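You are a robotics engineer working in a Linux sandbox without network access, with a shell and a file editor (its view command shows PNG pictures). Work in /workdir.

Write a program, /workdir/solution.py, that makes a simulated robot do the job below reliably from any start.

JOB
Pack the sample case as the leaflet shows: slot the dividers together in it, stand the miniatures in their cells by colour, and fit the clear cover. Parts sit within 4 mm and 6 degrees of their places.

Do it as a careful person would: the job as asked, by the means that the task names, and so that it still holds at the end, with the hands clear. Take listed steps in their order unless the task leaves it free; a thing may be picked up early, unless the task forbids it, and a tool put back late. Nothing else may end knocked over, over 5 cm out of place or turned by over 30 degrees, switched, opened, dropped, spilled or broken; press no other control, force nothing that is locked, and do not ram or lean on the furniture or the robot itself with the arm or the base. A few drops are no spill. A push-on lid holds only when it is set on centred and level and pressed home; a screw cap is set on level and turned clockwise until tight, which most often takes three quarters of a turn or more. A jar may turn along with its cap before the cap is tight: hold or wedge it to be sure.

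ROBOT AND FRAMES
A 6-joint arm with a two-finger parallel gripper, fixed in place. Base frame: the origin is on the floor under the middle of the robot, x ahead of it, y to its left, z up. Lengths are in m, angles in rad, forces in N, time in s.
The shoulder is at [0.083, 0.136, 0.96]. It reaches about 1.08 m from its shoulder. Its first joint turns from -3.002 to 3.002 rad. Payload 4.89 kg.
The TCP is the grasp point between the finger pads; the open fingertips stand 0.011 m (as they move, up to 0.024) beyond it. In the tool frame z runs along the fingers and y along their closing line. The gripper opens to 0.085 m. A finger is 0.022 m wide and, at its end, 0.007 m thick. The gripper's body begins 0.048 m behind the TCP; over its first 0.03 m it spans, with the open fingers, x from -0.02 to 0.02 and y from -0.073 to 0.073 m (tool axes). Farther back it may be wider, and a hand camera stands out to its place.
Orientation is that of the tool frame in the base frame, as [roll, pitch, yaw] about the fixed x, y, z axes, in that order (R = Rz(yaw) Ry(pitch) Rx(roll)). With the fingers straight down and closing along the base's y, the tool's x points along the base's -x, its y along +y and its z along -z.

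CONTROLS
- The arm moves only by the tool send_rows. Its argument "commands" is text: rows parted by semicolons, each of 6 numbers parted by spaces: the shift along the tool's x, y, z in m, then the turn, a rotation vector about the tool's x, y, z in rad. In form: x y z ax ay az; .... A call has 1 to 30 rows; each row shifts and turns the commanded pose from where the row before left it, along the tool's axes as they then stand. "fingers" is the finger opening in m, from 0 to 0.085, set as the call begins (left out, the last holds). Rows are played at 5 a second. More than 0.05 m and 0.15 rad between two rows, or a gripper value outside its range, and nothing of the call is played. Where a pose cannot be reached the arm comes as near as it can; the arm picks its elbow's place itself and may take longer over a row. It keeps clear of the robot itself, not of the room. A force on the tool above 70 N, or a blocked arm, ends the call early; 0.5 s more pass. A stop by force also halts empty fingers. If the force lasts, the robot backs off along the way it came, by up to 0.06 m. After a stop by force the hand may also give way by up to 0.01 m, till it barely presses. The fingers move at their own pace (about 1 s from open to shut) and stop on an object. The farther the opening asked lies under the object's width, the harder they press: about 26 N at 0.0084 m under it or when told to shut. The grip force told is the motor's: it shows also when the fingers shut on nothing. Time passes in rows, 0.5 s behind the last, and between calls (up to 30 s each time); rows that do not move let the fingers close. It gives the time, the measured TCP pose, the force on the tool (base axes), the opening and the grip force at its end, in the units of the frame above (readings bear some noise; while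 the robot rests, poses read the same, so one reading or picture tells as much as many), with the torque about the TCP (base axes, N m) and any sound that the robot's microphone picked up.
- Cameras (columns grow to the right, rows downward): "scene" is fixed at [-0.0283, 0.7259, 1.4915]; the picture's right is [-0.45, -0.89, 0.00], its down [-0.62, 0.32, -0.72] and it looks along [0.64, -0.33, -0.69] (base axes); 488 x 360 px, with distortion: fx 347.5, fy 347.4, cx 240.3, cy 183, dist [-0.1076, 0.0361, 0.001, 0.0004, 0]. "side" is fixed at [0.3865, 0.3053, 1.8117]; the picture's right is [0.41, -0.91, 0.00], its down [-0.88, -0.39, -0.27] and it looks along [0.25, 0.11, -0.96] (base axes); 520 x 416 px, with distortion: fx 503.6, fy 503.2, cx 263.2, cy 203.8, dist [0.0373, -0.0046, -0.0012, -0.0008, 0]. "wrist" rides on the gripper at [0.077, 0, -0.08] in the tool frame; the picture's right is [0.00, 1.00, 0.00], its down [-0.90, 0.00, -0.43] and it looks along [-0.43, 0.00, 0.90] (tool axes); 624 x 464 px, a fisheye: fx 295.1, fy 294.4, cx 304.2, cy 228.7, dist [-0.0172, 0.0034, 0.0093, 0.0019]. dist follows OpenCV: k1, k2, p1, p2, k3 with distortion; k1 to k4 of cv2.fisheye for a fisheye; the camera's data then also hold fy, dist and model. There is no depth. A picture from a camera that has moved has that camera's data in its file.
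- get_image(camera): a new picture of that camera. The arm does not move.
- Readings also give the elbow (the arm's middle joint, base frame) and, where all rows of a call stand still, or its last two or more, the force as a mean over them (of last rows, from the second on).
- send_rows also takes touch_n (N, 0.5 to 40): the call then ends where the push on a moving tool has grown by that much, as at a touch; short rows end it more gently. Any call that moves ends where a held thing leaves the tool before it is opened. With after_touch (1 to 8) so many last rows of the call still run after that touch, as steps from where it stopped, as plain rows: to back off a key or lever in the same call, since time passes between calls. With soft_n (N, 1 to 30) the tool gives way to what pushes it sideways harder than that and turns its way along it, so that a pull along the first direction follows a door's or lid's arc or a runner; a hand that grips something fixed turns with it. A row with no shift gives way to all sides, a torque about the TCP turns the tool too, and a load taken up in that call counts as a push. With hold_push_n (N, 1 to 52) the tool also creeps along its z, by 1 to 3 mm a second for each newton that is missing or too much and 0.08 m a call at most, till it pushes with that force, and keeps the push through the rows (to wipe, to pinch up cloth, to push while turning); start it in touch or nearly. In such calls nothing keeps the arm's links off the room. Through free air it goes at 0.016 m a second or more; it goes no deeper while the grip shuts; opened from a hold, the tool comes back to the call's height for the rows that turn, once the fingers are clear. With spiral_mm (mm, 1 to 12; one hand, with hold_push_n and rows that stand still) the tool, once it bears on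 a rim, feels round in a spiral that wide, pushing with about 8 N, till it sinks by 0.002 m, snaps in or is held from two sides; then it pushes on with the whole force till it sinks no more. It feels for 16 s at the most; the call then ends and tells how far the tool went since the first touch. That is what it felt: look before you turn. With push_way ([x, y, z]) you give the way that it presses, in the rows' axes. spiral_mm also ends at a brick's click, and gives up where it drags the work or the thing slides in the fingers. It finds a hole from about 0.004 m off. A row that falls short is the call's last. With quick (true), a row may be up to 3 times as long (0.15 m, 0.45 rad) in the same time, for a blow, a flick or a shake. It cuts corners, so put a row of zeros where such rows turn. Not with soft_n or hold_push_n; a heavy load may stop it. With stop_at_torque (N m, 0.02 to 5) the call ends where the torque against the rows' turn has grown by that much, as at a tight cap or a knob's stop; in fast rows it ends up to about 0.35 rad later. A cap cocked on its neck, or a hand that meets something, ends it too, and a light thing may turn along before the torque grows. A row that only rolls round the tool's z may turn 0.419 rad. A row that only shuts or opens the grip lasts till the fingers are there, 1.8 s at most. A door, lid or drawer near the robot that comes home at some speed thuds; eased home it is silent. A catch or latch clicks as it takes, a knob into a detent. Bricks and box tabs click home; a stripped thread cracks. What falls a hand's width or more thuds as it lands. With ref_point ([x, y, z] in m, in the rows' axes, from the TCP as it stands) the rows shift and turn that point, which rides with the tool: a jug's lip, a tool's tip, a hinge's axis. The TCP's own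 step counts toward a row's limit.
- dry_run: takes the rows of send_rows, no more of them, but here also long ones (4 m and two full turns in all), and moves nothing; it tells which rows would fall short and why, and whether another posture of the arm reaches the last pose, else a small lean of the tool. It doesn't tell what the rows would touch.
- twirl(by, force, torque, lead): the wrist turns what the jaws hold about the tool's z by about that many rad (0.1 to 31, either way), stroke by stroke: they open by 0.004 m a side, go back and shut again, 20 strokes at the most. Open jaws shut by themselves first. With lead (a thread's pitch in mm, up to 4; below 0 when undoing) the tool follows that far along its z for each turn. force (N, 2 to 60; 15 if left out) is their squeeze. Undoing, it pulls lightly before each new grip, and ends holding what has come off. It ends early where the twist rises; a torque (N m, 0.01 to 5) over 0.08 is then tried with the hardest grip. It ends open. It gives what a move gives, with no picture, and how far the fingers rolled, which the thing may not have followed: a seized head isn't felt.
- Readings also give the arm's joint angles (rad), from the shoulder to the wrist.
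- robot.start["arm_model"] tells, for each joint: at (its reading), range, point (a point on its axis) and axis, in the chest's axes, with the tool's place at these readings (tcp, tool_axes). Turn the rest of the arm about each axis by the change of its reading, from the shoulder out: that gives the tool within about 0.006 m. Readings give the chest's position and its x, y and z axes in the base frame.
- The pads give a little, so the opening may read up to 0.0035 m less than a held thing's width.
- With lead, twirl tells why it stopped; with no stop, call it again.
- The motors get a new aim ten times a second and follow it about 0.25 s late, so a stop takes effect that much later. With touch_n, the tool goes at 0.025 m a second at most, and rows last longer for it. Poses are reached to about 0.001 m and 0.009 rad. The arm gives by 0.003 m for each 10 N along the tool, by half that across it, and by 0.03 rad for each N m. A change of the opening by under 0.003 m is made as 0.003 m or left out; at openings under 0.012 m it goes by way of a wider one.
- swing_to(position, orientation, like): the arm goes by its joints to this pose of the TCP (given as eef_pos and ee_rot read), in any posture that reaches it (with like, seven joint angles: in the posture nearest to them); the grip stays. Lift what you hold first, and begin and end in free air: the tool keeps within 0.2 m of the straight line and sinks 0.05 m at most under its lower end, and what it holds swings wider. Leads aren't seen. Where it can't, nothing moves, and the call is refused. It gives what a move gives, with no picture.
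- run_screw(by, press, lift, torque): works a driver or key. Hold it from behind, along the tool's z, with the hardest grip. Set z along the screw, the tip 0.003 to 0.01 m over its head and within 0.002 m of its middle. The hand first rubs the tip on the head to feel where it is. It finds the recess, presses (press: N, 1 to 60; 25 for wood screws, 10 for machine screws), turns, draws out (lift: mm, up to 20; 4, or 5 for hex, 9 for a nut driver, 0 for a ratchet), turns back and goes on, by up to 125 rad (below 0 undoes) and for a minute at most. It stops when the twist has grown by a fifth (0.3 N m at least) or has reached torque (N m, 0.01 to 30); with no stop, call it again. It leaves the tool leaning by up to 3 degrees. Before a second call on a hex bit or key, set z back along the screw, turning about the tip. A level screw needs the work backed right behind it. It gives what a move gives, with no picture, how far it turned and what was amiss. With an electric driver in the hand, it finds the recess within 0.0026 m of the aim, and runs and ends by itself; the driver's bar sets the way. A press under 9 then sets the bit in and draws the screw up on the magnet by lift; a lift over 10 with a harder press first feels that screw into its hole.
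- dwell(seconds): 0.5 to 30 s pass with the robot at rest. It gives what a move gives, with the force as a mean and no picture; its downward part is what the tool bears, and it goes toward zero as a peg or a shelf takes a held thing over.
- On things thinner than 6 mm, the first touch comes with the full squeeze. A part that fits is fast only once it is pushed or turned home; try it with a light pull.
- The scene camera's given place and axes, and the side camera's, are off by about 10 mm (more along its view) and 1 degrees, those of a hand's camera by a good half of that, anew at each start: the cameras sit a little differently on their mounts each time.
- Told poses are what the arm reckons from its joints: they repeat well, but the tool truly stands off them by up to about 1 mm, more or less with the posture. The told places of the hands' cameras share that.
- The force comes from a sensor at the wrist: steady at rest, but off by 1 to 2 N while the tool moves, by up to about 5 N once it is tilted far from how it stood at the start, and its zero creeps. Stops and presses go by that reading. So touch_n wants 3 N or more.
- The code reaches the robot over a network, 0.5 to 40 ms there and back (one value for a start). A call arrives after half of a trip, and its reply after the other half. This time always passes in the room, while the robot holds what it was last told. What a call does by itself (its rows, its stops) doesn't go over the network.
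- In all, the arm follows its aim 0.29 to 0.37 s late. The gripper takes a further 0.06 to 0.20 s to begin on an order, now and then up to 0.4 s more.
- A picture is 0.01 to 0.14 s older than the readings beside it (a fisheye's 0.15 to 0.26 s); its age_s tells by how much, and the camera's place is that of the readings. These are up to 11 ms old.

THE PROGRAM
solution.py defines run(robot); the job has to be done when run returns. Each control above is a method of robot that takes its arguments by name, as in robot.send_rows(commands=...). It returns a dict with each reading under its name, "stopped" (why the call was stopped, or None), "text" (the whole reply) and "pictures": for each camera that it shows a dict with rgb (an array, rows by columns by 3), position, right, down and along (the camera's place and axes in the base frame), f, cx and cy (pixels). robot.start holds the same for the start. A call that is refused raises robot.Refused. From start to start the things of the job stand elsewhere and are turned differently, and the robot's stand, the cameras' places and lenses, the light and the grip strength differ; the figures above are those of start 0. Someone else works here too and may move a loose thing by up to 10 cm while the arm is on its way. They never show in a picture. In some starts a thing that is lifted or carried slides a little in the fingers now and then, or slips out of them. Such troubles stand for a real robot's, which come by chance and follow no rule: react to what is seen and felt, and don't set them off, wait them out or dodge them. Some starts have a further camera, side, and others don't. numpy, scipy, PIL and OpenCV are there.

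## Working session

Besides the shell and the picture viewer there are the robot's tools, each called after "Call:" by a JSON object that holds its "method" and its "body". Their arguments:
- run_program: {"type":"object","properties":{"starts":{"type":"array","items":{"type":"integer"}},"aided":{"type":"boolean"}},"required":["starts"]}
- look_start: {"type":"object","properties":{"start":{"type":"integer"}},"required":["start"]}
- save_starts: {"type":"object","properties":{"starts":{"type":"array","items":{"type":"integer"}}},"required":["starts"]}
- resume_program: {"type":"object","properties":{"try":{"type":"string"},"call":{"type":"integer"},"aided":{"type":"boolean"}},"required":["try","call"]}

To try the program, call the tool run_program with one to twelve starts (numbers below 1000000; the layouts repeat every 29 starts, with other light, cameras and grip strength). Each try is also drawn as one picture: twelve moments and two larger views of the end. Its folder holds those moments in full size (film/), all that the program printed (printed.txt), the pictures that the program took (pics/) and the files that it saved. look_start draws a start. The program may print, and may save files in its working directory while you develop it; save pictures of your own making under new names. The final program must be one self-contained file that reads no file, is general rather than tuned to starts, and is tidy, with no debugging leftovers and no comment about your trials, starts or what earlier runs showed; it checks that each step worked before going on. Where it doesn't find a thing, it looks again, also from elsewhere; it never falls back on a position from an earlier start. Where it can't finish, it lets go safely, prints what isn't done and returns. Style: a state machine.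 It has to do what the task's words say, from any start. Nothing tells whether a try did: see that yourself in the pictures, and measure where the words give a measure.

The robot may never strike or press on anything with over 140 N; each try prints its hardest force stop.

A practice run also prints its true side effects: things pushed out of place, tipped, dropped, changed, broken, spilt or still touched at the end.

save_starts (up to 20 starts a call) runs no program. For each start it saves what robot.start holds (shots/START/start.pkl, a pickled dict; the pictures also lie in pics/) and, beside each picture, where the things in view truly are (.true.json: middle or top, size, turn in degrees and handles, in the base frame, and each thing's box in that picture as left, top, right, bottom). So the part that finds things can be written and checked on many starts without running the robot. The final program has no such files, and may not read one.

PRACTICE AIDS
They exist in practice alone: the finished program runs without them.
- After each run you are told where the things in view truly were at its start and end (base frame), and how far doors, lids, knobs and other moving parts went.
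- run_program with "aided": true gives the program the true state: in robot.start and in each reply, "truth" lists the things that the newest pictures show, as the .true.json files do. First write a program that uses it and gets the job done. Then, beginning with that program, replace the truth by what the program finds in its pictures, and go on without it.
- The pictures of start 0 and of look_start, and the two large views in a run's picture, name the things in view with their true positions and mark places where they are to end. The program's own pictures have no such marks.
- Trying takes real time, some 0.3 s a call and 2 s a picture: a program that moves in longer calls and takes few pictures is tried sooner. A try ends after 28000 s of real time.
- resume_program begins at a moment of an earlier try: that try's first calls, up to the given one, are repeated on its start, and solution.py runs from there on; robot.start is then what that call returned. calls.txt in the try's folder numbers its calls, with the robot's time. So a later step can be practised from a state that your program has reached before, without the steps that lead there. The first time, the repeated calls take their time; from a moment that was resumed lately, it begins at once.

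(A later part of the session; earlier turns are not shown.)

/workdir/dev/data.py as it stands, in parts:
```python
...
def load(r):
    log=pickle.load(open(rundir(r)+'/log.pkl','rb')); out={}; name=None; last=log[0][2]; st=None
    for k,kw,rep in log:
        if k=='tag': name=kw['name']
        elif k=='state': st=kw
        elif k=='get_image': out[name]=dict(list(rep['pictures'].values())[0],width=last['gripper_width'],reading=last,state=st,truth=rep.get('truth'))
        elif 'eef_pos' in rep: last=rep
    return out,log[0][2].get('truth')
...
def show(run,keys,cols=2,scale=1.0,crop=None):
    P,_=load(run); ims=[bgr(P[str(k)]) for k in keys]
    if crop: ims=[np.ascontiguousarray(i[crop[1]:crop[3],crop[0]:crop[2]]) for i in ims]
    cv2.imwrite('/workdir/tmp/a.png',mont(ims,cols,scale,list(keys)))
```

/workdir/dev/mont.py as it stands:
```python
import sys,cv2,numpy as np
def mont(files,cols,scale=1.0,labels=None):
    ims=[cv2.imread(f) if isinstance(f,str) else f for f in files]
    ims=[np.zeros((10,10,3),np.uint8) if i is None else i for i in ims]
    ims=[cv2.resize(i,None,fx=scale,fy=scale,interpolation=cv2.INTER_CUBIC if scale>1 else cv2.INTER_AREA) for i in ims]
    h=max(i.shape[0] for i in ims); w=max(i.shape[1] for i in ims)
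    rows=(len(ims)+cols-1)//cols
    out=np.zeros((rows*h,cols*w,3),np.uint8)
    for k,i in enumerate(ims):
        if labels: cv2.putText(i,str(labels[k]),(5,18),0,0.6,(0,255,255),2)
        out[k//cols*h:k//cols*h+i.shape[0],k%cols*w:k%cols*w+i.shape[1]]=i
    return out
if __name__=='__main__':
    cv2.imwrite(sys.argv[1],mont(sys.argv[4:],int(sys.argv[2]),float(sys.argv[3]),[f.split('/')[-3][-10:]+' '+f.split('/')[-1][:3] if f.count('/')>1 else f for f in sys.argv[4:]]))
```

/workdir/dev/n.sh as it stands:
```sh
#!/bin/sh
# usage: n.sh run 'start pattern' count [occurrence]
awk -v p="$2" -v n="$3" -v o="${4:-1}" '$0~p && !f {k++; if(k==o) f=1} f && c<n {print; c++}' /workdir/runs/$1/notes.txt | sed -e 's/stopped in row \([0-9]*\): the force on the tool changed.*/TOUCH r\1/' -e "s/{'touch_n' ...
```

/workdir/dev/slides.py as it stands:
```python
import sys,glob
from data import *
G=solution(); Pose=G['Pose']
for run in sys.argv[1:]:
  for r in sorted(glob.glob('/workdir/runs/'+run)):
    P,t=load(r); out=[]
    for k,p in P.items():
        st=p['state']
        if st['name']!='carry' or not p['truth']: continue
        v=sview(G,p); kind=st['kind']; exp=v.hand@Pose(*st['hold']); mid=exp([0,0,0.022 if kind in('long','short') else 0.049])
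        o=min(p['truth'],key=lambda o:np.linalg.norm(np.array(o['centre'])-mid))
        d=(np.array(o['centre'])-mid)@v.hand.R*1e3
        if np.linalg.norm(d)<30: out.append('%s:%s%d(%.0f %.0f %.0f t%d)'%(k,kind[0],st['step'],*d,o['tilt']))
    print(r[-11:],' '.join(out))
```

Call:
{"method": "run_program", "body": {"starts": [0,3,5,7,8,11,13,14,16,17,20,21], "aided": true}}

```text
start 0: the program ran to its end; ended at 628 s after 362 calls; force stops 0; side effects: none; picture: runs/012_start0/film.png
truly, at the start (base frame, m): sample case middle [0.655, 0.373, 0.767], turned 109.0 degrees; long divider middle [0.935, 0.309, 0.768], turned -45.0 degrees; long divider middle [0.962, 0.326, 0.768], turned -45.0 degrees; short divider middle [0.877, 0.241, 0.768], turned -45.0 degrees; short divider middle [0.898, 0.262, 0.768], turned -45.0 degrees; short divider middle [0.919, 0.283, 0.768], turned -45.0 degrees; red miniature middle [0.584, 0.626, 0.789], turned 144.0 degrees; red miniature middle [0.332, 0.69, 0.789], turned 51.0 degrees; red miniature middle [0.562, 0.508, 0.789], turned 58.0 degrees; blue miniature middle [0.326, 0.58, 0.789], turned -39.0 degrees; blue miniature middle [0.379, 0.499, 0.789], turned -74.0 degrees; blue miniature middle [0.469, 0.642, 0.789], turned -63.0 degrees; green miniature middle [0.519, 0.693, 0.789], turned -127.0 degrees; green miniature middle [0.728, 0.515, 0.789], turned -108.0 degrees; green miniature middle [0.523, 0.577, 0.789], turned -57.0 degrees; white miniature middle [0.434, 0.759, 0.789], turned -20.0 degrees
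truly, at the end (base frame, m): sample case middle [0.657, 0.374, 0.767], turned 109.0 degrees; long divider middle [0.636, 0.367, 0.77], turned 109.0 degrees; long divider middle [0.677, 0.381, 0.77], turned 109.0 degrees; short divider middle [0.657, 0.374, 0.77], turned 19.0 degrees; short divider middle [0.642, 0.415, 0.77], turned 19.0 degrees; short divider middle [0.671, 0.333, 0.77], turned 19.0 degrees; red miniature middle [0.635, 0.435, 0.797], turned 113.0 degrees; red miniature middle [0.677, 0.451, 0.797], turned 2.0 degrees; red miniature middle [0.594, 0.422, 0.797], turned 47.0 degrees; blue miniature middle [0.692, 0.41, 0.797], turned -86.0 degrees; blue miniature middle [0.608, 0.38, 0.797], turned -112.0 degrees; blue miniature middle [0.65, 0.395, 0.797], turned -101.0 degrees; green miniature middle [0.705, 0.368, 0.797], turned -169.0 degrees; green miniature middle [0.623, 0.339, 0.797], turned -126.0 degrees; green miniature middle [0.664, 0.353, 0.797], turned -89.0 degrees; white miniature middle [0.72, 0.327, 0.797], turned -64.0 degrees
The case is packed and covered.
calls 362 pics 66 real 496 repeats {'surveyNone': 2, 'carry1': 2, 'carry2': 2}

start 3: the program ran to its end; ended at 609 s after 341 calls; force stops 0; side effects: none; picture: runs/012_start3/film.png
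truly, at the start (base frame, m): sample case middle [0.671, 0.369, 0.767], turned 12.0 degrees; long divider middle [0.94, 0.304, 0.768], turned -45.0 degrees; long divider middle [0.962, 0.326, 0.768], turned -45.0 degrees; short divider middle [0.877, 0.241, 0.768], turned -45.0 degrees; short divider middle [0.898, 0.262, 0.768], turned -45.0 degrees; short divider middle [0.919, 0.283, 0.768], turned -45.0 degrees; red miniature middle [0.452, 0.69, 0.789], turned -93.0 degrees; red miniature middle [0.308, 0.573, 0.789], turned -44.0 degrees; red miniature middle [0.623, 0.55, 0.789], turned -11.0 degrees; blue miniature middle [0.324, 0.642, 0.789], turned 40.0 degrees; blue miniature middle [0.374, 0.498, 0.789], turned -39.0 degrees; blue miniature middle [0.528, 0.615, 0.789], turned 10.0 degrees; green miniature middle [0.499, 0.75, 0.789], turned 42.0 degrees; green miniature middle [0.641, 0.627, 0.789], turned -33.0 degrees; green miniature middle [0.543, 0.522, 0.789], turned -61.0 degrees; white miniature middle [0.394, 0.73, 0.789], turned -49.0 degrees
truly, at the end (base frame, m): sample case middle [0.671, 0.369, 0.767], turned 12.0 degrees; long divider middle [0.676, 0.348, 0.77], turned 12.0 degrees; long divider middle [0.667, 0.391, 0.77], turned -168.0 degrees; short divider middle [0.671, 0.369, 0.77], turned 102.0 degrees; short divider middle [0.629, 0.36, 0.77], turned 101.0 degrees; short divider middle [0.715, 0.379, 0.77], turned 101.0 degrees; red miniature middle [0.608, 0.356, 0.797], turned -127.0 degrees; red miniature middle [0.598, 0.398, 0.797], turned -84.0 degrees; red miniature middle [0.617, 0.313, 0.797], turned -44.0 degrees; blue miniature middle [0.641, 0.407, 0.797], turned -1.0 degrees; blue miniature middle [0.65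, 0.365, 0.797], turned -69.0 degrees; blue miniature middle [0.661, 0.322, 0.797], turned -30.0 degrees; green miniature middle [0.684, 0.417, 0.797], turned 9.0 degrees; green miniature middle [0.693, 0.374, 0.797], turned -53.0 degrees; green miniature middle [0.703, 0.33, 0.797], turned -97.0 degrees; white miniature middle [0.726, 0.426, 0.797], turned -87.0 degrees
The case is packed and covered.
calls 341 pics 64 real 472 repeats {'surveyNone': 2}

start 5: the program ran to its end; ended at 618 s after 365 calls; force stops 0; side effects: none; picture: runs/012_start5/film.png
truly, at the start (base frame, m): sample case middle [0.509, 0.454, 0.767], turned 42.0 degrees; long divider middle [0.799, 0.375, 0.768], turned -45.0 degrees; long divider middle [0.82, 0.396, 0.768], turned -45.0 degrees; short divider middle [0.735, 0.311, 0.768], turned -45.0 degrees; short divider middle [0.756, 0.333, 0.768], turned -45.0 degrees; short divider middle [0.778, 0.354, 0.768], turned -46.0 degrees; red miniature middle [0.333, 0.699, 0.789], turned 156.0 degrees; red miniature middle [0.192, 0.729, 0.789], turned -53.0 degrees; red miniature middle [0.441, 0.617, 0.789], turned 101.0 degrees; blue miniature middle [0.179, 0.61, 0.789], turned -49.0 degrees; blue miniature middle [0.239, 0.536, 0.789], turned 161.0 degrees; blue miniature middle [0.408, 0.776, 0.789], turned -136.0 degrees; green miniature middle [0.258, 0.781, 0.789], turned -124.0 degrees; green miniature middle [0.52, 0.641, 0.789], turned -133.0 degrees; green miniature middle [0.335, 0.544, 0.789], turned 66.0 degrees; white miniature middle [0.349, 0.862, 0.789], turned -31.0 degrees
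truly, at the end (base frame, m): sample case middle [0.51, 0.454, 0.767], turned 42.0 degrees; long divider middle [0.525, 0.438, 0.77], turned 41.0 degrees; long divider middle [0.495, 0.471, 0.77], turned 41.0 degrees; short divider middle [0.51, 0.454, 0.77], turned -49.0 degrees; short divider middle [0.477, 0.426, 0.77], turned -48.0 degrees; short divider middle [0.542, 0.483, 0.77], turned -49.0 degrees; red miniature middle [0.461, 0.411, 0.797], turned 114.0 degrees; red miniature middle [0.432, 0.445, 0.797], turned -92.0 degrees; red miniature middle [0.489, 0.378, 0.797], turned 68.0 degrees; blue miniature middle [0.465, 0.473, 0.797], turned -87.0 degrees; blue miniature middle [0.523, 0.408, 0.797], turned 116.0 degrees; blue miniature middle [0.494, 0.441, 0.797], turned -176.0 degrees; green miniature middle [0.498, 0.503, 0.797], turned -158.0 degrees; green miniature middle [0.556, 0.437, 0.797], turned -162.0 degrees; green miniature middle [0.526, 0.469, 0.797], turned 43.0 degrees; white miniature middle [0.56, 0.499, 0.797], turned -61.0 degrees
The case is packed and covered.
calls 365 pics 76 real 515 repeats {'surveyNone': 2, 'approach13': 2, 'choose13': 2, 'approach14': 2, 'choose14': 2, 'approach15': 2, 'choose15': 2, 'choose16': 2}

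start 7: the program ran to its end; ended at 664 s after 368 calls; force stops 0; side effects: none; picture: runs/012_start7/film.png
truly, at the start (base frame, m): sample case middle [0.69, 0.529, 0.767], turned 110.0 degrees; long divider middle [0.907, 0.408, 0.768], turned -45.0 degrees; long divider middle [0.926, 0.431, 0.768], turned -45.0 degrees; short divider middle [0.841, 0.346, 0.768], turned -45.0 degrees; short divider middle [0.863, 0.368, 0.768], turned -45.0 degrees; short divider middle [0.884, 0.389, 0.768], turned -45.0 degrees; red miniature middle [0.526, 0.706, 0.789], turned -13.0 degrees; red miniature middle [0.298, 0.67, 0.789], turned 6.0 degrees; red miniature middle [0.463, 0.655, 0.789], turned -115.0 degrees; blue miniature middle [0.226, 0.723, 0.789], turned -80.0 degrees; blue miniature middle [0.419, 0.594, 0.789], turned 78.0 degrees; blue miniature middle [0.536, 0.787, 0.789], turned -25.0 degrees; green miniature middle [0.327, 0.836, 0.789], turned -2.0 degrees; green miniature middle [0.593, 0.739, 0.789], turned 68.0 degrees; green miniature middle [0.491, 0.436, 0.789], turned -164.0 degrees; white miniature middle [0.442, 0.836, 0.789], turned -13.0 degrees
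truly, at the end (base frame, m): sample case middle [0.69, 0.529, 0.767], turned 111.0 degrees; long divider middle [0.67, 0.521, 0.77], turned 111.0 degrees; long divider middle [0.711, 0.537, 0.77], turned 111.0 degrees; short divider middle [0.705, 0.488, 0.77], turned 22.0 degrees; short divider middle [0.691, 0.529, 0.77], turned 22.0 degrees; short divider middle [0.675, 0.57, 0.77], turned 21.0 degrees; red miniature middle [0.626, 0.575, 0.797], turned -41.0 degrees; red miniature middle [0.71, 0.606, 0.797], turned -25.0 degrees; red miniature middle [0.667, 0.592, 0.797], turned -137.0 degrees; blue miniature middle [0.724, 0.566, 0.797], turned -121.0 degrees; blue miniature middle [0.642, 0.535, 0.797], turned 56.0 degrees; blue miniature middle [0.683, 0.551, 0.797], turned -48.0 degrees; green miniature middle [0.739, 0.526, 0.797], turned -38.0 degrees; green miniature middle [0.699, 0.509, 0.797], turned 50.0 degrees; green miniature middle [0.657, 0.494, 0.797], turned -173.0 degrees; white miniature middle [0.758, 0.484, 0.797], turned -58.0 degrees
The case is packed and covered.
calls 368 pics 67 real 501 repeats {'surveyNone': 2, 'carry0': 2, 'slot_in0': 2, 'approach14': 2, 'choose14': 2, 'approach15': 2, 'choose15': 2}

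start 8: the program ran to its end; ended at 732 s after 412 calls; force stops 0; side effects: none; picture: runs/012_start8/film.png
truly, at the start (base frame, m): sample case middle [0.728, 0.364, 0.767], turned 108.0 degrees; long divider middle [0.94, 0.233, 0.768], turned -45.0 degrees; long divider middle [0.962, 0.255, 0.768], turned -45.0 degrees; short divider middle [0.877, 0.17, 0.768], turned -45.0 degrees; short divider middle [0.898, 0.191, 0.768], turned -45.0 degrees; short divider middle [0.919, 0.212, 0.768], turned -45.0 degrees; red miniature middle [0.46, 0.444, 0.789], turned 173.0 degrees; red miniature middle [0.327, 0.616, 0.789], turned -1.0 degrees; red miniature middle [0.577, 0.3, 0.789], turned -115.0 degrees; blue miniature middle [0.248, 0.548, 0.789], turned 132.0 degrees; blue miniature middle [0.333, 0.427, 0.789], turned -127.0 degrees; blue miniature middle [0.606, 0.615, 0.789], turned 0.0 degrees; green miniature middle [0.425, 0.686, 0.789], turned -131.0 degrees; green miniature middle [0.661, 0.526, 0.789], turned -70.0 degrees; green miniature middle [0.508, 0.395, 0.789], turned -91.0 degrees; white miniature middle [0.559, 0.663, 0.789], turned 82.0 degrees
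truly, at the end (base frame, m): sample case middle [0.728, 0.366, 0.767], turned 108.0 degrees; long divider middle [0.707, 0.359, 0.77], turned 108.0 degrees; long divider middle [0.749, 0.372, 0.77], turned 108.0 degrees; short divider middle [0.728, 0.365, 0.77], turned 19.0 degrees; short divider middle [0.742, 0.324, 0.77], turned 19.0 degrees; short divider middle [0.714, 0.407, 0.77], turned 18.0 degrees; red miniature middle [0.666, 0.415, 0.797], turned 144.0 degrees; red miniature middle [0.709, 0.429, 0.797], turned -49.0 degrees; red miniature middle [0.75, 0.442, 0.797], turned -126.0 degrees; blue miniature middle [0.722, 0.387, 0.797], turned 80.0 degrees; blue miniature middle [0.764, 0.4, 0.797], turned -166.0 degrees; blue miniature middle [0.679, 0.373, 0.797], turned -30.0 degrees; green miniature middle [0.777, 0.359, 0.797], turned -175.0 degrees; green miniature middle [0.737, 0.345, 0.797], turned -93.0 degrees; green miniature middle [0.694, 0.331, 0.797], turned -114.0 degrees; white miniature middle [0.791, 0.317, 0.797], turned 48.0 degrees
The case is packed and covered.
calls 412 pics 92 real 569 repeats {'surveyNone': 2, 'carry1': 2, 'slot_in1': 2, 'choose7': 2, 'survey10': 2, 'take_stock10': 2, 'inspect10': 2, 'choose10': 3}

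start 11: the program ran to its end; ended at 734 s after 433 calls; force stops 0; side effects: none; picture: runs/012_start11/film.png
truly, at the start (base frame, m): sample case middle [0.682, 0.444, 0.767], turned -142.0 degrees; long divider middle [0.94, 0.304, 0.768], turned -45.0 degrees; long divider middle [0.962, 0.326, 0.768], turned -45.0 degrees; short divider middle [0.877, 0.241, 0.768], turned -45.0 degrees; short divider middle [0.898, 0.262, 0.768], turned -45.0 degrees; short divider middle [0.919, 0.283, 0.768], turned -45.0 degrees; red miniature middle [0.487, 0.628, 0.789], turned -26.0 degrees; red miniature middle [0.299, 0.677, 0.789], turned -106.0 degrees; red miniature middle [0.553, 0.555, 0.789], turned 39.0 degrees; blue miniature middle [0.318, 0.573, 0.789], turned -164.0 degrees; blue miniature middle [0.37, 0.497, 0.789], turned 110.0 degrees; blue miniature middle [0.608, 0.669, 0.789], turned -47.0 degrees; green miniature middle [0.457, 0.698, 0.789], turned 5.0 degrees; green miniature middle [0.581, 0.615, 0.789], turned -136.0 degrees; green miniature middle [0.496, 0.346, 0.789], turned -60.0 degrees; white miniature middle [0.423, 0.812, 0.789], turned -115.0 degrees
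truly, at the end (base frame, m): sample case middle [0.673, 0.444, 0.767], turned -143.0 degrees; long divider middle [0.659, 0.461, 0.77], turned 37.0 degrees; long divider middle [0.686, 0.426, 0.77], turned -143.0 degrees; short divider middle [0.672, 0.444, 0.77], turned -53.0 degrees; short divider middle [0.707, 0.47, 0.77], turned -53.0 degrees; short divider middle [0.637, 0.417, 0.77], turned -53.0 degrees; red miniature middle [0.726, 0.483, 0.797], turned -60.0 degrees; red miniature middle [0.753, 0.447, 0.797], turned -155.0 degrees; red miniature middle [0.699, 0.519, 0.797], turned 28.0 degrees; blue miniature middle [0.717, 0.422, 0.797], turned 153.0 degrees; blue miniature middle [0.691, 0.455, 0.797], turned 73.0 degrees; blue miniature middle [0.665, 0.491, 0.797], turned -76.0 degrees; green miniature middle [0.683, 0.396, 0.797], turned -34.0 degrees; green miniature middle [0.629, 0.466, 0.797], turned -163.0 degrees; green miniature middle [0.655, 0.43, 0.797], turned -76.0 degrees; white miniature middle [0.648, 0.37, 0.797], turned -159.0 degrees
The case is packed and covered.
calls 433 pics 73 real 559 repeats {'surveyNone': 2, 'carry0': 7, 'slot_in0': 6, 'square_up0': 5, 'carry1': 2, 'slot_in1': 2, 'carry2': 2, 'approach13': 2, 'choose13': 2}

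start 13: the program ran to its end; ended at 636 s after 377 calls; force stops 0; side effects: none; picture: runs/012_start13/film.png
truly, at the start (base frame, m): sample case middle [0.686, 0.402, 0.767], turned 9.0 degrees; long divider middle [0.94, 0.304, 0.768], turned -45.0 degrees; long divider middle [0.962, 0.325, 0.768], turned -45.0 degrees; short divider middle [0.877, 0.24, 0.768], turned -45.0 degrees; short divider middle [0.898, 0.262, 0.768], turned -45.0 degrees; short divider middle [0.919, 0.283, 0.768], turned -45.0 degrees; red miniature middle [0.509, 0.625, 0.789], turned -37.0 degrees; red miniature middle [0.398, 0.632, 0.789], turned -159.0 degrees; red miniature middle [0.563, 0.563, 0.789], turned 19.0 degrees; blue miniature middle [0.276, 0.624, 0.789], turned -46.0 degrees; blue miniature middle [0.345, 0.559, 0.789], turned -147.0 degrees; blue miniature middle [0.662, 0.669, 0.789], turned -33.0 degrees; green miniature middle [0.343, 0.668, 0.789], turned 79.0 degrees; green miniature middle [0.722, 0.597, 0.789], turned 23.0 degrees; green miniature middle [0.528, 0.5, 0.789], turned 66.0 degrees; white miniature middle [0.554, 0.698, 0.789], turned 7.0 degrees
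truly, at the end (base frame, m): sample case middle [0.686, 0.403, 0.767], turned 10.0 degrees; long divider middle [0.69, 0.382, 0.77], turned 10.0 degrees; long divider middle [0.683, 0.425, 0.77], turned 10.0 degrees; short divider middle [0.686, 0.403, 0.77], turned 99.0 degrees; short divider middle [0.643, 0.395, 0.77], turned 99.0 degrees; short divider middle [0.729, 0.411, 0.77], turned 99.0 degrees; red miniature middle [0.621, 0.392, 0.797], turned -68.0 degrees; red miniature middle [0.614, 0.437, 0.797], turned 164.0 degrees; red miniature middle [0.629, 0.348, 0.797], turned -5.0 degrees; blue miniature middle [0.659, 0.443, 0.797], turned -93.0 degrees; blue miniature middle [0.666, 0.4, 0.797], turned 174.0 degrees; blue miniature middle [0.672, 0.357, 0.797], turned -57.0 degrees; green miniature middle [0.702, 0.452, 0.797], turned 36.0 degrees; green miniature middle [0.716, 0.364, 0.797], turned 5.0 degrees; green miniature middle [0.709, 0.407, 0.797], turned 43.0 degrees; white miniature middle [0.745, 0.457, 0.797], turned -24.0 degrees
The case is packed and covered.
calls 377 pics 66 real 522 repeats {'surveyNone': 2, 'carry1': 3, 'slot_in1': 3, 'square_up1': 2}

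start 14: the program ran to its end; ended at 637 s after 403 calls; force stops 4, the hardest at 86 N; side effects: miniature blue is still touched; picture: runs/012_start14/film.png
truly, at the start (base frame, m): sample case middle [0.59, 0.408, 0.767], turned -66.0 degrees; long divider middle [0.834, 0.269, 0.768], turned -45.0 degrees; long divider middle [0.856, 0.29, 0.768], turned -45.0 degrees; short divider middle [0.771, 0.205, 0.768], turned -45.0 degrees; short divider middle [0.792, 0.226, 0.768], turned -45.0 degrees; short divider middle [0.813, 0.247, 0.768], turned -45.0 degrees; red miniature middle [0.361, 0.643, 0.789], turned -3.0 degrees; red miniature middle [0.227, 0.641, 0.789], turned -92.0 degrees; red miniature middle [0.45, 0.506, 0.789], turned -95.0 degrees; blue miniature middle [0.153, 0.573, 0.789], turned 118.0 degrees; blue miniature middle [0.233, 0.499, 0.789], turned -129.0 degrees; blue miniature middle [0.512, 0.668, 0.789], turned -67.0 degrees; green miniature middle [0.26, 0.703, 0.789], turned 67.0 degrees; green miniature middle [0.544, 0.584, 0.789], turned -53.0 degrees; green miniature middle [0.405, 0.568, 0.789], turned -42.0 degrees; white miniature middle [0.414, 0.781, 0.789], turned -164.0 degrees
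truly, at the end (base frame, m): sample case middle [0.595, 0.41, 0.767], turned -65.0 degrees; long divider middle [0.575, 0.4, 0.77], turned 115.0 degrees; long divider middle [0.615, 0.419, 0.77], turned 115.0 degrees; short divider middle [0.595, 0.41, 0.77], turned 25.0 degrees; short divider middle [0.576, 0.449, 0.77], turned 24.0 degrees; short divider middle [0.613, 0.37, 0.77], turned 24.0 degrees; red miniature middle [0.563, 0.47, 0.797], turned -59.0 degrees; red miniature middle [0.607, 0.489, 0.797], turned -142.0 degrees; red miniature middle [0.527, 0.452, 0.797], turned -123.0 degrees; blue miniature middle [0.57, 0.382, 0.807], turned -20.0 degrees; blue miniature middle [0.589, 0.427, 0.798], turned -155.0 degrees; blue miniature middle [0.406, 0.297, 1.026], turned -84.0 degrees; green miniature middle [0.26, 0.703, 0.789], turned 67.0 degrees; green miniature middle [0.544, 0.584, 0.789], turned -53.0 degrees; green miniature middle [0.405, 0.568, 0.789], turned -42.0 degrees; white miniature middle [0.414, 0.781, 0.789], turned -164.0 degrees
Cannot finish: too many tries to put the blue miniature in
Not in place: blue miniature, blue miniature, blue miniature, green miniature, green miniature, green miniature, white miniature, white miniature, white miniature, cover
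calls 403 pics 70 real 542 repeats {'surveyNone': 2, 'carry2': 2, 'approach6': 2, 'take6': 2, 'carry6': 2, 'stand_in6': 2, 'check_miniature6': 2, 'choose6': 2, 'approach8': 4, 'take8': 4, 'carry8': 13, 'stand_in8': 9, 'approach10': 2, 'choose10': 2, 'put_back8': 4}

start 16: the program ran to its end; ended at 784 s after 449 calls; force stops 0; side effects: none; picture: runs/012_start16/film.png
truly, at the start (base frame, m): sample case middle [0.572, 0.513, 0.767], turned 8.0 degrees; long divider middle [0.905, 0.41, 0.768], turned -45.0 degrees; long divider middle [0.931, 0.427, 0.768], turned -45.0 degrees; short divider middle [0.841, 0.346, 0.768], turned -45.0 degrees; short divider middle [0.863, 0.368, 0.768], turned -45.0 degrees; short divider middle [0.884, 0.389, 0.768], turned -45.0 degrees; red miniature middle [0.467, 0.779, 0.789], turned -148.0 degrees; red miniature middle [0.296, 0.817, 0.789], turned 125.0 degrees; red miniature middle [0.477, 0.676, 0.789], turned -52.0 degrees; blue miniature middle [0.317, 0.699, 0.789], turned -150.0 degrees; blue miniature middle [0.31, 0.566, 0.789], turned 150.0 degrees; blue miniature middle [0.627, 0.822, 0.789], turned 5.0 degrees; green miniature middle [0.354, 0.773, 0.789], turned 104.0 degrees; green miniature middle [0.599, 0.747, 0.789], turned -26.0 degrees; green miniature middle [0.447, 0.625, 0.789], turned -53.0 degrees; white miniature middle [0.476, 0.862, 0.789], turned -161.0 degrees
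truly, at the end (base frame, m): sample case middle [0.572, 0.516, 0.767], turned 8.0 degrees; long divider middle [0.574, 0.494, 0.77], turned 8.0 degrees; long divider middle [0.569, 0.538, 0.77], turned 8.0 degrees; short divider middle [0.572, 0.516, 0.77], turned 97.0 degrees; short divider middle [0.528, 0.51, 0.77], turned 97.0 degrees; short divider middle [0.615, 0.523, 0.77], turned 97.0 degrees; red miniature middle [0.506, 0.506, 0.797], turned -173.0 degrees; red miniature middle [0.501, 0.551, 0.797], turned 88.0 degrees; red miniature middle [0.513, 0.464, 0.797], turned -73.0 degrees; blue miniature middle [0.551, 0.515, 0.797], turned 178.0 degrees; blue miniature middle [0.557, 0.471, 0.797], turned 121.0 degrees; blue miniature middle [0.543, 0.557, 0.797], turned -13.0 degrees; green miniature middle [0.588, 0.562, 0.797], turned 72.0 degrees; green miniature middle [0.593, 0.52, 0.797], turned -43.0 degrees; green miniature middle [0.601, 0.477, 0.797], turned -74.0 degrees; white miniature middle [0.631, 0.572, 0.797], turned 172.0 degrees
The case is packed and covered.
calls 449 pics 85 real 598 repeats {'surveyNone': 3, 'take_stockNone': 2, 'approach0': 2, 'take0': 2, 'carry0': 5, 'slot_in0': 4, 'square_up0': 3, 'choose0': 2, 'approach11': 2, 'choose11': 2}

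start 17: the program ran to its end; ended at 787 s after 445 calls; force stops 0; side effects: none; picture: runs/012_start17/film.png
truly, at the start (base frame, m): sample case middle [0.666, 0.573, 0.767], turned -131.0 degrees; long divider middle [0.87, 0.446, 0.768], turned -45.0 degrees; long divider middle [0.891, 0.467, 0.768], turned -45.0 degrees; short divider middle [0.806, 0.382, 0.768], turned -45.0 degrees; short divider middle [0.827, 0.403, 0.768], turned -45.0 degrees; short divider middle [0.848, 0.425, 0.768], turned -45.0 degrees; red miniature middle [0.427, 0.752, 0.789], turned -93.0 degrees; red miniature middle [0.298, 0.86, 0.789], turned -46.0 degrees; red miniature middle [0.496, 0.715, 0.789], turned -58.0 degrees; blue miniature middle [0.2, 0.753, 0.789], turned -124.0 degrees; blue miniature middle [0.294, 0.633, 0.789], turned -66.0 degrees; blue miniature middle [0.517, 0.869, 0.789], turned -56.0 degrees; green miniature middle [0.303, 0.776, 0.789], turned -36.0 degrees; green miniature middle [0.529, 0.615, 0.789], turned -95.0 degrees; green miniature middle [0.46, 0.456, 0.789], turned -2.0 degrees; white miniature middle [0.474, 0.92, 0.789], turned 38.0 degrees
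truly, at the end (base frame, m): sample case middle [0.668, 0.572, 0.767], turned -131.0 degrees; long divider middle [0.651, 0.587, 0.77], turned 49.0 degrees; long divider middle [0.684, 0.558, 0.77], turned 49.0 degrees; short divider middle [0.639, 0.539, 0.77], turned -41.0 degrees; short divider middle [0.696, 0.606, 0.77], turned -41.0 degrees; short divider middle [0.667, 0.572, 0.77], turned -41.0 degrees; red miniature middle [0.711, 0.621, 0.797], turned -123.0 degrees; red miniature middle [0.744, 0.593, 0.797], turned -86.0 degrees; red miniature middle [0.678, 0.651, 0.797], turned -83.0 degrees; blue miniature middle [0.683, 0.59, 0.797], turned -169.0 degrees; blue miniature middle [0.649, 0.618, 0.797], turned -102.0 degrees; blue miniature middle [0.716, 0.561, 0.797], turned -84.0 degrees; green miniature middle [0.685, 0.527, 0.797], turned -75.0 degrees; green miniature middle [0.62, 0.585, 0.797], turned -113.0 degrees; green miniature middle [0.654, 0.556, 0.797], turned -17.0 degrees; white miniature middle [0.658, 0.496, 0.797], turned -8.0 degrees
The case is packed and covered.
calls 445 pics 108 real 599 repeats {'surveyNone': 3, 'calibrateNone': 2, 'carry2': 2, 'choose4': 2, 'survey10': 2, 'take_stock10': 2, 'inspect10': 2, 'choose10': 3}

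start 20: the program ran to its end; ended at 636 s after 368 calls; force stops 0; side effects: none; picture: runs/012_start20/film.png
truly, at the start (base frame, m): sample case middle [0.623, 0.483, 0.767], turned -53.0 degrees; long divider middle [0.905, 0.41, 0.768], turned -45.0 degrees; long divider middle [0.926, 0.431, 0.768], turned -45.0 degrees; short divider middle [0.841, 0.346, 0.768], turned -45.0 degrees; short divider middle [0.863, 0.368, 0.768], turned -45.0 degrees; short divider middle [0.884, 0.389, 0.768], turned -45.0 degrees; red miniature middle [0.413, 0.779, 0.789], turned 24.0 degrees; red miniature middle [0.283, 0.808, 0.789], turned -37.0 degrees; red miniature middle [0.479, 0.719, 0.789], turned 11.0 degrees; blue miniature middle [0.326, 0.728, 0.789], turned 64.0 degrees; blue miniature middle [0.288, 0.656, 0.789], turned 0.0 degrees; blue miniature middle [0.54, 0.753, 0.789], turned 10.0 degrees; green miniature middle [0.36, 0.856, 0.789], turned -144.0 degrees; green miniature middle [0.68, 0.635, 0.789], turned -168.0 degrees; green miniature middle [0.505, 0.621, 0.789], turned -62.0 degrees; white miniature middle [0.532, 0.866, 0.789], turned -90.0 degrees
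truly, at the end (base frame, m): sample case middle [0.624, 0.483, 0.767], turned -52.0 degrees; long divider middle [0.606, 0.47, 0.77], turned -52.0 degrees; long divider middle [0.641, 0.496, 0.77], turned 128.0 degrees; short divider middle [0.624, 0.483, 0.77], turned 37.0 degrees; short divider middle [0.597, 0.518, 0.77], turned 37.0 degrees; short divider middle [0.65, 0.449, 0.77], turned 37.0 degrees; red miniature middle [0.584, 0.535, 0.797], turned -4.0 degrees; red miniature middle [0.618, 0.563, 0.797], turned -74.0 degrees; red miniature middle [0.549, 0.509, 0.797], turned -12.0 degrees; blue miniature middle [0.647, 0.527, 0.797], turned 32.0 degrees; blue miniature middle [0.611, 0.502, 0.797], turned -35.0 degrees; blue miniature middle [0.575, 0.474, 0.797], turned -13.0 degrees; green miniature middle [0.672, 0.494, 0.797], turned -177.0 degrees; green miniature middle [0.604, 0.44, 0.797], turned 169.0 degrees; green miniature middle [0.638, 0.466, 0.797], turned -99.0 degrees; white miniature middle [0.699, 0.458, 0.797], turned -129.0 degrees
The case is packed and covered.
calls 368 pics 66 real 509 repeats {'surveyNone': 2, 'carry0': 2, 'slot_in0': 2, 'approach13': 2, 'choose13': 2}

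start 21: the program ran to its end; ended at 613 s after 351 calls; force stops 0; side effects: none; picture: runs/012_start21/film.png
truly, at the start (base frame, m): sample case middle [0.619, 0.293, 0.767], turned 143.0 degrees; long divider middle [0.94, 0.233, 0.768], turned -45.0 degrees; long divider middle [0.962, 0.255, 0.768], turned -45.0 degrees; short divider middle [0.877, 0.17, 0.768], turned -45.0 degrees; short divider middle [0.898, 0.191, 0.768], turned -45.0 degrees; short divider middle [0.919, 0.212, 0.768], turned -45.0 degrees; red miniature middle [0.504, 0.536, 0.789], turned -30.0 degrees; red miniature middle [0.375, 0.565, 0.789], turned -105.0 degrees; red miniature middle [0.652, 0.473, 0.789], turned 45.0 degrees; blue miniature middle [0.242, 0.565, 0.789], turned -123.0 degrees; blue miniature middle [0.289, 0.495, 0.789], turned 123.0 degrees; blue miniature middle [0.451, 0.619, 0.789], turned -69.0 degrees; green miniature middle [0.305, 0.611, 0.789], turned 80.0 degrees; green miniature middle [0.597, 0.521, 0.789], turned 143.0 degrees; green miniature middle [0.466, 0.408, 0.789], turned -47.0 degrees; white miniature middle [0.502, 0.712, 0.789], turned 148.0 degrees
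truly, at the end (base frame, m): sample case middle [0.618, 0.292, 0.767], turned 143.0 degrees; long divider middle [0.605, 0.274, 0.77], turned -37.0 degrees; long divider middle [0.631, 0.31, 0.77], turned -37.0 degrees; short divider middle [0.618, 0.293, 0.77], turned 54.0 degrees; short divider middle [0.583, 0.318, 0.77], turned 54.0 degrees; short divider middle [0.653, 0.266, 0.77], turned -126.0 degrees; red miniature middle [0.565, 0.332, 0.797], turned -56.0 degrees; red miniature middle [0.592, 0.368, 0.797], turned -144.0 degrees; red miniature middle [0.539, 0.297, 0.797], turned 30.0 degrees; blue miniature middle [0.627, 0.342, 0.797], turned -172.0 degrees; blue miniature middle [0.576, 0.271, 0.797], turned 66.0 degrees; blue miniature middle [0.6, 0.305, 0.797], turned -101.0 degrees; green miniature middle [0.662, 0.315, 0.797], turned 35.0 degrees; green miniature middle [0.637, 0.281, 0.797], turned 108.0 degrees; green miniature middle [0.609, 0.245, 0.797], turned -84.0 degrees; white miniature middle [0.697, 0.288, 0.797], turned 93.0 degrees
The case is packed and covered.
calls 351 pics 68 real 506 repeats {'surveyNone': 2, 'carry2': 2, 'carry4': 2, 'approach12': 2, 'choose12': 2, 'approach13': 2, 'choose13': 2}
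```

```bash
cd /workdir/dev && ./n.sh 012_start14 'STATE approach 8' 75 1 | cut -c1-125; python3 slides.py 012_start14
```

```text
STATE approach 8 blue
 #207 t361 10 {'fingers': 0.031} [511.2 667.6 895.4] F [0.02 0.2 0.29] w31.6 
 PIC 36
 minis [('b', (1.0, -1.1)), ('g', (33.4, -84.0)), ('w', (-93.4, 97.6))] 3
 minis [('b', (-1.5, -4.2)), ('g', (28.7, -82.4)), ('w', (-94.3, 103.4))] 3
STATE take 8 blue
 #209 t363 2 [513.2 666.2 880.8] F [-0.1 0.3 0.3] w31.6 
 #210 t365 8 t5.0 [513.2 666.1 845. ] F [0.6 0.3 0.4] w31.6 
 #211 t366 1 {'fingers': 0.0} [513.5 666.4 845.4] F [ 0.13 -0.08 0.37] w18.7 
 #212 t368 3 [513.4 666.1 865.7] F [-0.1 -0.1 -1.2] w18.7 
STATE carry 8 blue
 #213 t371 13 [545.8 411.2 965.1] F [-0.08 -0.37 -0.7 ] w18.4 
 PIC 37
 fit [] 0.85 269 [-1.1 -0.2 0. 0. 0. 0.2] sp [0.14 0.15]
 fit [] 0.85 269 [-1.1 -0.2 0. 0. 0. 0.2] sp [0.14 0.15]
STATE stand_in 8 blue
 #215 t372 1 [544.8 411.6 965.5] F [-0.4 0.8 -0.9] w18.4 
 #216 t377 22 t6.0 [545.4 411.5 858.4] F [-0.4 -0.1 0.3] w18.4 TOUCH r22
 ease_down -> 5.0 mm
 #217 t378 1 {'fingers': 0.031} [545.4 411.5 858.4] F [-0.47 -0.09 0.07] w31.6 
 #218 t380 5 [545.5 412. 908.7] F [ 0.14 0.21 -0.37] w31.6 
STATE check_miniature 8 blue
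 PIC 38
 fit [] 0.79 320 [ 0.4 0.4 0. 0. 0. -1.4] sp [0.12 0.11]
 fit [] 0.79 320 [ 0.4 0.4 0. 0. 0. -1.4] sp [0.12 0.11]
 minis [('b', (0.8, 1.1))] 1
STATE choose 8 blue
STATE approach 9 blue
 #220 t384 13 {'fingers': 0.031} [232.6 498.5 896.1] F [-0.04 0.05 0.12] w31.6 
 PIC 39
 minis [('b', (-0.1, -0.9)), ('b', (-74.8, 61.2)), ('w', (141.4, -25.4))] 3
 minis [('b', (-1.7, -4.4)), ('b', (-71.9, 54.8)), ('w', (131.9, -28.5))] 3
STATE take 9 blue
 #222 t385 2 [232.6 498.6 880.3] F [-0.7 -0.4 0.6] w31.6 
 #223 t387 7 t5.0 [232.6 498.3 845.5] F [ 1.1 0. -0.5] w31.6 
 #224 t389 1 {'fingers': 0.0} [232.5 498.2 845.3] F [ 0.47 0.09 -0.05] w18.7 
 #225 t390 3 [232.4 498.2 865.2] F [ 0. 0.1 -1.1] w18.7 
STATE carry 9 blue
 #226 t394 16 [586. 430.2 965.3] F [ 0.25 0.12 -0.53] w18.7 
 PIC 40
 fit [] 0.80 359 [-0.1 -0.5 0. 0. 0. 0.1] sp [0.11 0.13]
 fit [] 0.80 359 [-0.1 -0.5 0. 0. 0. 0.1] sp [0.11 0.13]
STATE stand_in 9 blue
 #228 t395 1 [586. 430.2 965.3] F [ 0. -0.5 -0.9] w18.7 
 #229 t400 22 t6.0 [585.9 430.4 855.3] F [0.4 0.3 0.2] w18.7 
 #230 t402 5 t6.0 [585.6 429.4 853.3] F [ 0. -0.1 0.2] w18.7 TOUCH r5
 ease_down -> 0.0 mm
 #231 t403 1 {'fingers': 0.031} [585.6 429.4 853.2] F [-0.19 0.22 -0.23] w31.6 
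 #232 t405 5 [585.9 430.6 903.3] F [ 0.61 -0.07 -0.56] w31.6 
STATE check_miniature 9 blue
 PIC 41
 fit [] 0.79 446 [ 0.2 0.1 0. 0. 0. -1.3] sp [0.1 0.1]
 fit [] 0.79 446 [ 0.2 0.1 0. 0. 0. -1.3] sp [0.1 0.1]
 minis [('b', (1.4, 0.8))] 1
STATE choose 9 blue
STATE approach 10 blue
 #234 t409 15 {'fingers': 0.031} [157.8 559.5 897.4] F [-0.31 0.22 0.34] w31.6 
 PIC 42
 minis [('b', (-4.0, 12.5))] 1
 minis [('b', (-5.0, 8.3)), ('w', (135.1, -40.4))] 2
STATE choose 10 blue
STATE approach 10 blue
 #236 t411 6 {'fingers': 0.031} [154.1 571.4 896.6] F [ 0.5 -0.05 0.11] w31.6 
 PIC 43
 minis [('b', (-0.1, -0.2))] 1
 minis [('b', (-1.1, -3.8))] 1
STATE take 10 blue
 #238 t412 2 [152.9 572.2 881.8] F [ 0.8 -0.3 0.1] w31.6 
 #239 t414 8 t5.0 [152.9 572. 846.5] F [0.4 0.2 0.4] w31.6 
 #240 t416 1 {'fingers': 0.0} [152.9 572. 846.5] F [0.58 0.41 0.97] w18.7 
 #241 t417 3 [152.8 571.9 866.3] F [ 0.7 -0.2 -1.2] w18.4 
STATE carry 10 blue
 #242 t420 18 [594. 426.2 966.2] F [-0.5 0.1 0.5] w0.0 stopped in row 15: the held thing left the tool; the commanded pose is
STATE recover 10 blue
STATE survey 10 blue
012_start14 17:l0(-1 1 -1 t1) 19:l1(-1 1 -0 t1) 21:s2(-6 1 0 t1) 22:s2(0 1 -0 t1) 24:s3(-2 2 0 t1) 26:s4(-3 1 -0 t0) 28:r5(0 1 0 t0) 31:r6(0 1 0 t0) 34:r7(1 1 0 t0) 37:b8(-0 1 5 t1) 40:b9(-0 1 0 t0) 54:r6(2 2 0 t3) 59:b8(-4 0 -1 t6) 60:b8(-3 -0 -1 t6) 61:b8(-4 0 -1 t6) 62:b8(-4 0 -2 t8) 63:b8(-5 1 -1 t8) 64:b8(-5 0 -1 t8) 65:b8(-5 0 -1 t8) 66:b8(-6 0 -2 t11) 67:b8(-6 1 -1 t11) 68:b8(-7 0 -2 t11) 69:b8(-7 0 -2 t11) 70:b8(-7 1 -2 t12)
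```

```bash
cd /workdir/dev && python3 -c "
from data import *
show('012_start14',[47,51,52,53,56,57],3,1.0,(60,0,560,400))
P,t=load('012_start14')
for k in ('51','52','56'): print(k,P[k]['state']['name'],[(o['name'][0],o['centre'],o.get('tilt')) for o in P[k]['truth'] if 'mini' in o['name'] and o['centre'][2]>0.792])
"; grep -n 'force\|STATE' /workdir/runs/012_start14/notes.txt | sed -n '150,260p' | grep -v 'changed' | cut -c1-170 | head -50
```

```text
51 inspect [('r', [0.569, 0.471, 0.797], 2), ('r', [0.606, 0.489, 0.797], 0), ('r', [0.526, 0.452, 0.797], 0), ('b', [0.566, 0.42, 0.839], 99), ('b', [0.589, 0.431, 0.798], 4), ('b', [0.541, 0.412, 0.798], 6)]
52 inspect [('r', [0.569, 0.471, 0.797], 2), ('r', [0.606, 0.489, 0.797], 0), ('r', [0.526, 0.452, 0.797], 0), ('b', [0.566, 0.42, 0.839], 99), ('b', [0.589, 0.431, 0.798], 4), ('b', [0.541, 0.412, 0.798], 6)]
56 approach [('r', [0.563, 0.47, 0.797], 1), ('r', [0.606, 0.489, 0.797], 0), ('r', [0.527, 0.453, 0.797], 0), ('b', [0.575, 0.395, 0.823], 121), ('b', [0.589, 0.432, 0.797], 3), ('b', [0.541, 0.413, 0.798], 6)]
679:STATE carry 8 blue
688:STATE put_back 8 blue
689:  #369 t600 10  [536.8 415.2 926.3] F [-0.2  0.9  2.1] w18.7 stopped in row 9: the force on the tool passed its limit at 70 N (the 
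710:STATE carry 8 blue
715:STATE put_back 8 blue
716:  #387 t620 10  [537.5 418.2 924.6] F [-13.62  -0.17  67.99] w18.7 stopped in row 10: the force on the tool passed its limit at 86 N (the
```

View /workdir/tmp/a.png

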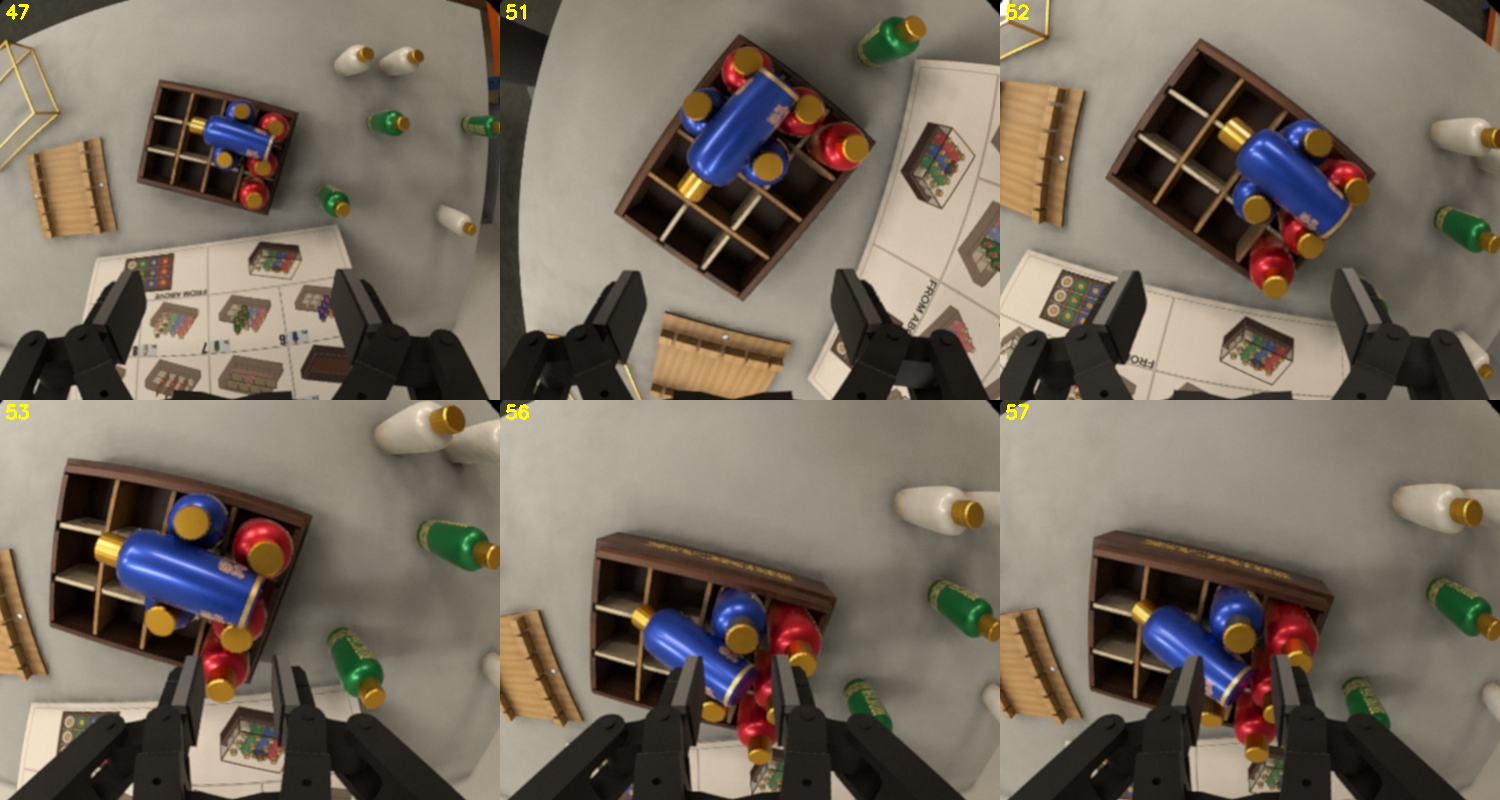

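```bash
cd /workdir/dev && grep -n 'left the tool' ../runs/01[0-2]*/notes.txt | cut -c1-140; grep -c 'STATE recover' ../runs/012*/notes.txt | grep -v ':0'; python3 slides.py '012*' | python3 -c "
import sys,re
for l in sys.stdin:
    print(l.split()[0],[m.group(0) for m in re.finditer(r'\d+:\w\d+\((-?\d+) (-?\d+) (-?\d+) t(\d+)\)',l) if abs(int(m.group(3)))>=3 or int(m.group(4))>=3][:8])
"; ./n.sh 012_start11 'STATE slot_in 0' 62 1 | cut -c1-100
```

```text
../runs/010_start2/notes.txt:252:  #153 t257 10  [502.  519.7 965.7] F [0.2 0.  0.6] w0.0 stopped in row 5: the held thing left the tool; th
../runs/012_start14/notes.txt:427:  #242 t420 18  [594.  426.2 966.2] F [-0.5  0.1  0.5] w0.0 stopped in row 15: the held thing left the too
../runs/012_start14/notes.txt:1
/012_start0 ['53:g13(-0 -0 3 t0)']
012_start11 ['17:l0(2 0 21 t1)', '18:l0(-4 -1 24 t17)', '19:l0(-1 -0 23 t17)', '20:l0(1 -1 24 t17)', '21:l0(6 -0 23 t3)', '22:l0(1 2 13 t9)']
012_start13 []
012_start14 ['37:b8(-0 1 5 t1)', '54:r6(2 2 0 t3)', '59:b8(-4 0 -1 t6)', '60:b8(-3 -0 -1 t6)', '61:b8(-4 0 -1 t6)', '62:b8(-4 0 -2 t8)', '63:b8(-5 1 -1 t8)', '64:b8(-5 0 -1 t8)']
012_start16 []
012_start17 []
012_start20 []
012_start21 ['32:r6(-1 0 3 t0)', '41:b9(-1 -0 3 t0)', '55:g13(-1 0 5 t0)']
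/012_start3 []
/012_start5 []
/012_start7 ['26:s4(-1 0 5 t0)']
/012_start8 []
STATE slot_in 0 long
 #39 t72 4 [665.7 458.2 853.1] F [-0.36 -0.4 1.29] w2.7 
 #40 t73 8 t5.0 [665.7 458.1 852.3] F [ 0.5 0.4 -0.2] w2.7 TOUCH r3
STATE square_up 0 long
 #41 t75 3 [666.2 458.2 862.2] F [ 0.2 -0.2 -0.5] w2.7 
 #42 t76 1 [666. 458.3 863.6] F [-0.1 -0.2 -0.6] w2.7 
 #43 t76 1 [639.3 493.2 863.1] F [ 1.6 -1. 0.6] w3.2 
 #44 t78 5 t10.0 [638.7 493.7 843.5] F [-2.1 -3.6 6.6] w3.2 
 #45 t80 7 t10.0 [639.3 493.2 834.3] F [-0.7 -4.3 7.6] w3.5 
 ease_down -> -3.5 mm
 #46 t81 1 [639.5 494.7 859. ] F [ 0. 0.1 -0.7] w3.2 
STATE carry 0 long
 #47 t84 8 [671.2 462. 853.1] F [ 0.29 0.24 -0.17] w3.2 
 PIC 18
 fit [] 0.99 189 [ -0.5 -1.9 0. 0. 0. -16.1] sp [0.07 0.1 ]
 fit [] 0.99 189 [ -0.5 -1.9 0. 0. 0. -16.1] sp [0.07 0.1 ]
 fit [] 0.32 62 [ 0. -1.6 0. 1.8 -0. -12.5] sp [0. 0.53]
 fit [] 0.36 58 [-0.2 0.1 0. 0. 0. -1.3] sp [0.62 0.32]
 fit [] 0.00 44 [0. 0. 0. 0. 0. 0.] sp [inf inf]
STATE slot_in 0 long
 #49 t85 4 [663.9 458.9 849.6] F [ 0.3 0.54 -0.15] w3.2 
 #50 t88 8 t5.0 [665.4 459.3 839.7] F [0.53 0.65 3.93] w3.2 
STATE square_up 0 long
 #51 t89 3 [664.1 458.9 846.6] F [ 0. 0.2 -0.5] w3.2 
 #52 t90 1 [664.3 459.2 860.3] F [ 0.1 0.4 -0.5] w3.2 
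 #53 t91 1 [637.5 494.1 860.5] F [ 1.3 -0.4 -0.1] w3.2 
 #54 t92 5 t10.0 [636.6 494.7 837.5] F [ 1.4 -2.2 1.1] w3.2 
 #55 t94 5 t10.0 [637.1 494.5 834.5] F [ 2.9 -2.6 7.6] w3.2 
 ease_down -> -0.3 mm
 #56 t95 1 [635.8 494.6 855.4] F [ 0.2 0. -0.7] w3.2 
STATE carry 0 long
 #57 t98 9 [668.4 462.8 853. ] F [ 0.3 0.12 -0.41] w3.2 
 PIC 19
 fit [] 1.00 187 [ 1.1 -2.5 0. 0. 0. -12.9] sp [0.07 0.09]
 fit [] 1.00 187 [ 1.1 -2.5 0. 0. 0. -12.9] sp [0.07 0.09]
 fit [] 0.53 59 [-0. 0.1 0. -0. -0. -5.4] sp [0. 0.21]
 fit [] 0.56 57 [-0.4 0. 0. 0. 0. -0.2] sp [0.29 0.22]
 fit [] 0.00 42 [0. 0. 0. 0. 0. 0.] sp [inf inf]
STATE slot_in 0 long
 #59 t99 4 [659.1 458.9 851.2] F [2.32 1.52 0.32] w3.2 
 #60 t102 8 t5.0 [658.5 458.5 839.5] F [1.71 1.67 1.46] w3.2 
 #61 t103 5 t5.0 [659.9 458.9 839.3] F [-2.43 -0.9 2.59] w2.7 
 #62 t105 6 t5.0 [658.6 457.9 834.2] F [0.4 0.2 1.6] w2.7 TOUCH r6
STATE square_up 0 long
 #63 t107 3 [658.9 458.7 843.5] F [ 0. 0.1 -0.7] w2.7 
 #64 t108 1 [659. 458.8 858.9] F [ 0.3 -0.3 -0.3] w2.7 
 #65 t108 1 [633.2 494.5 860. ] F [ 1.4 -1.7 0.8] w3.2 
 #66 t110 5 t10.0 [633.6 494.5 838.2] F [ 0.9 -0.6 0.7] w3.2 
 #67 t112 5 t10.0 [633.7 494.7 834.7] F [ 3.7 -2. 6.2] w3.2 
 ease_down -> -0.1 mm
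 #68 t113 1 [632. 494.8 855.5] F [ 0.2 0.3 -0.1] w3.2 
STATE carry 0 long
 #69 t115 9 [664.1 462.3 853.7] F [ 0.62 0.29 -0.45] w3.2 
 PIC 20
 fit [] 0.51 181 [ -1.6 -0.1 0. 0. 0. -14.9] sp [0.13 0.15]
 fit [] 0.86 186 [ 3.3 -3.1 0. 0. 0. -12.3] sp [0.07 0.09]
 fit [] 0.56 57 [-0. 0.1 0. 0.1 -0. -5.9] sp [0. 0.22]
 fit [] 0.56 57 [ 0. 0. 0. 0. -0. -0.3] sp [0.32 0.21]
 fit [] 0.00 42 [0. 0. 0. 0. 0. 0.] sp [inf inf]
STATE put_back 0 long
 #71 t120 19 [935.2 310.2 825.9] F [ 3.57 -3.02 12.69] w3.2 
 #72 t121 1 [935.2 310.5 825.9] F [ 3.9 -4.2 14.4] w3.2 
```

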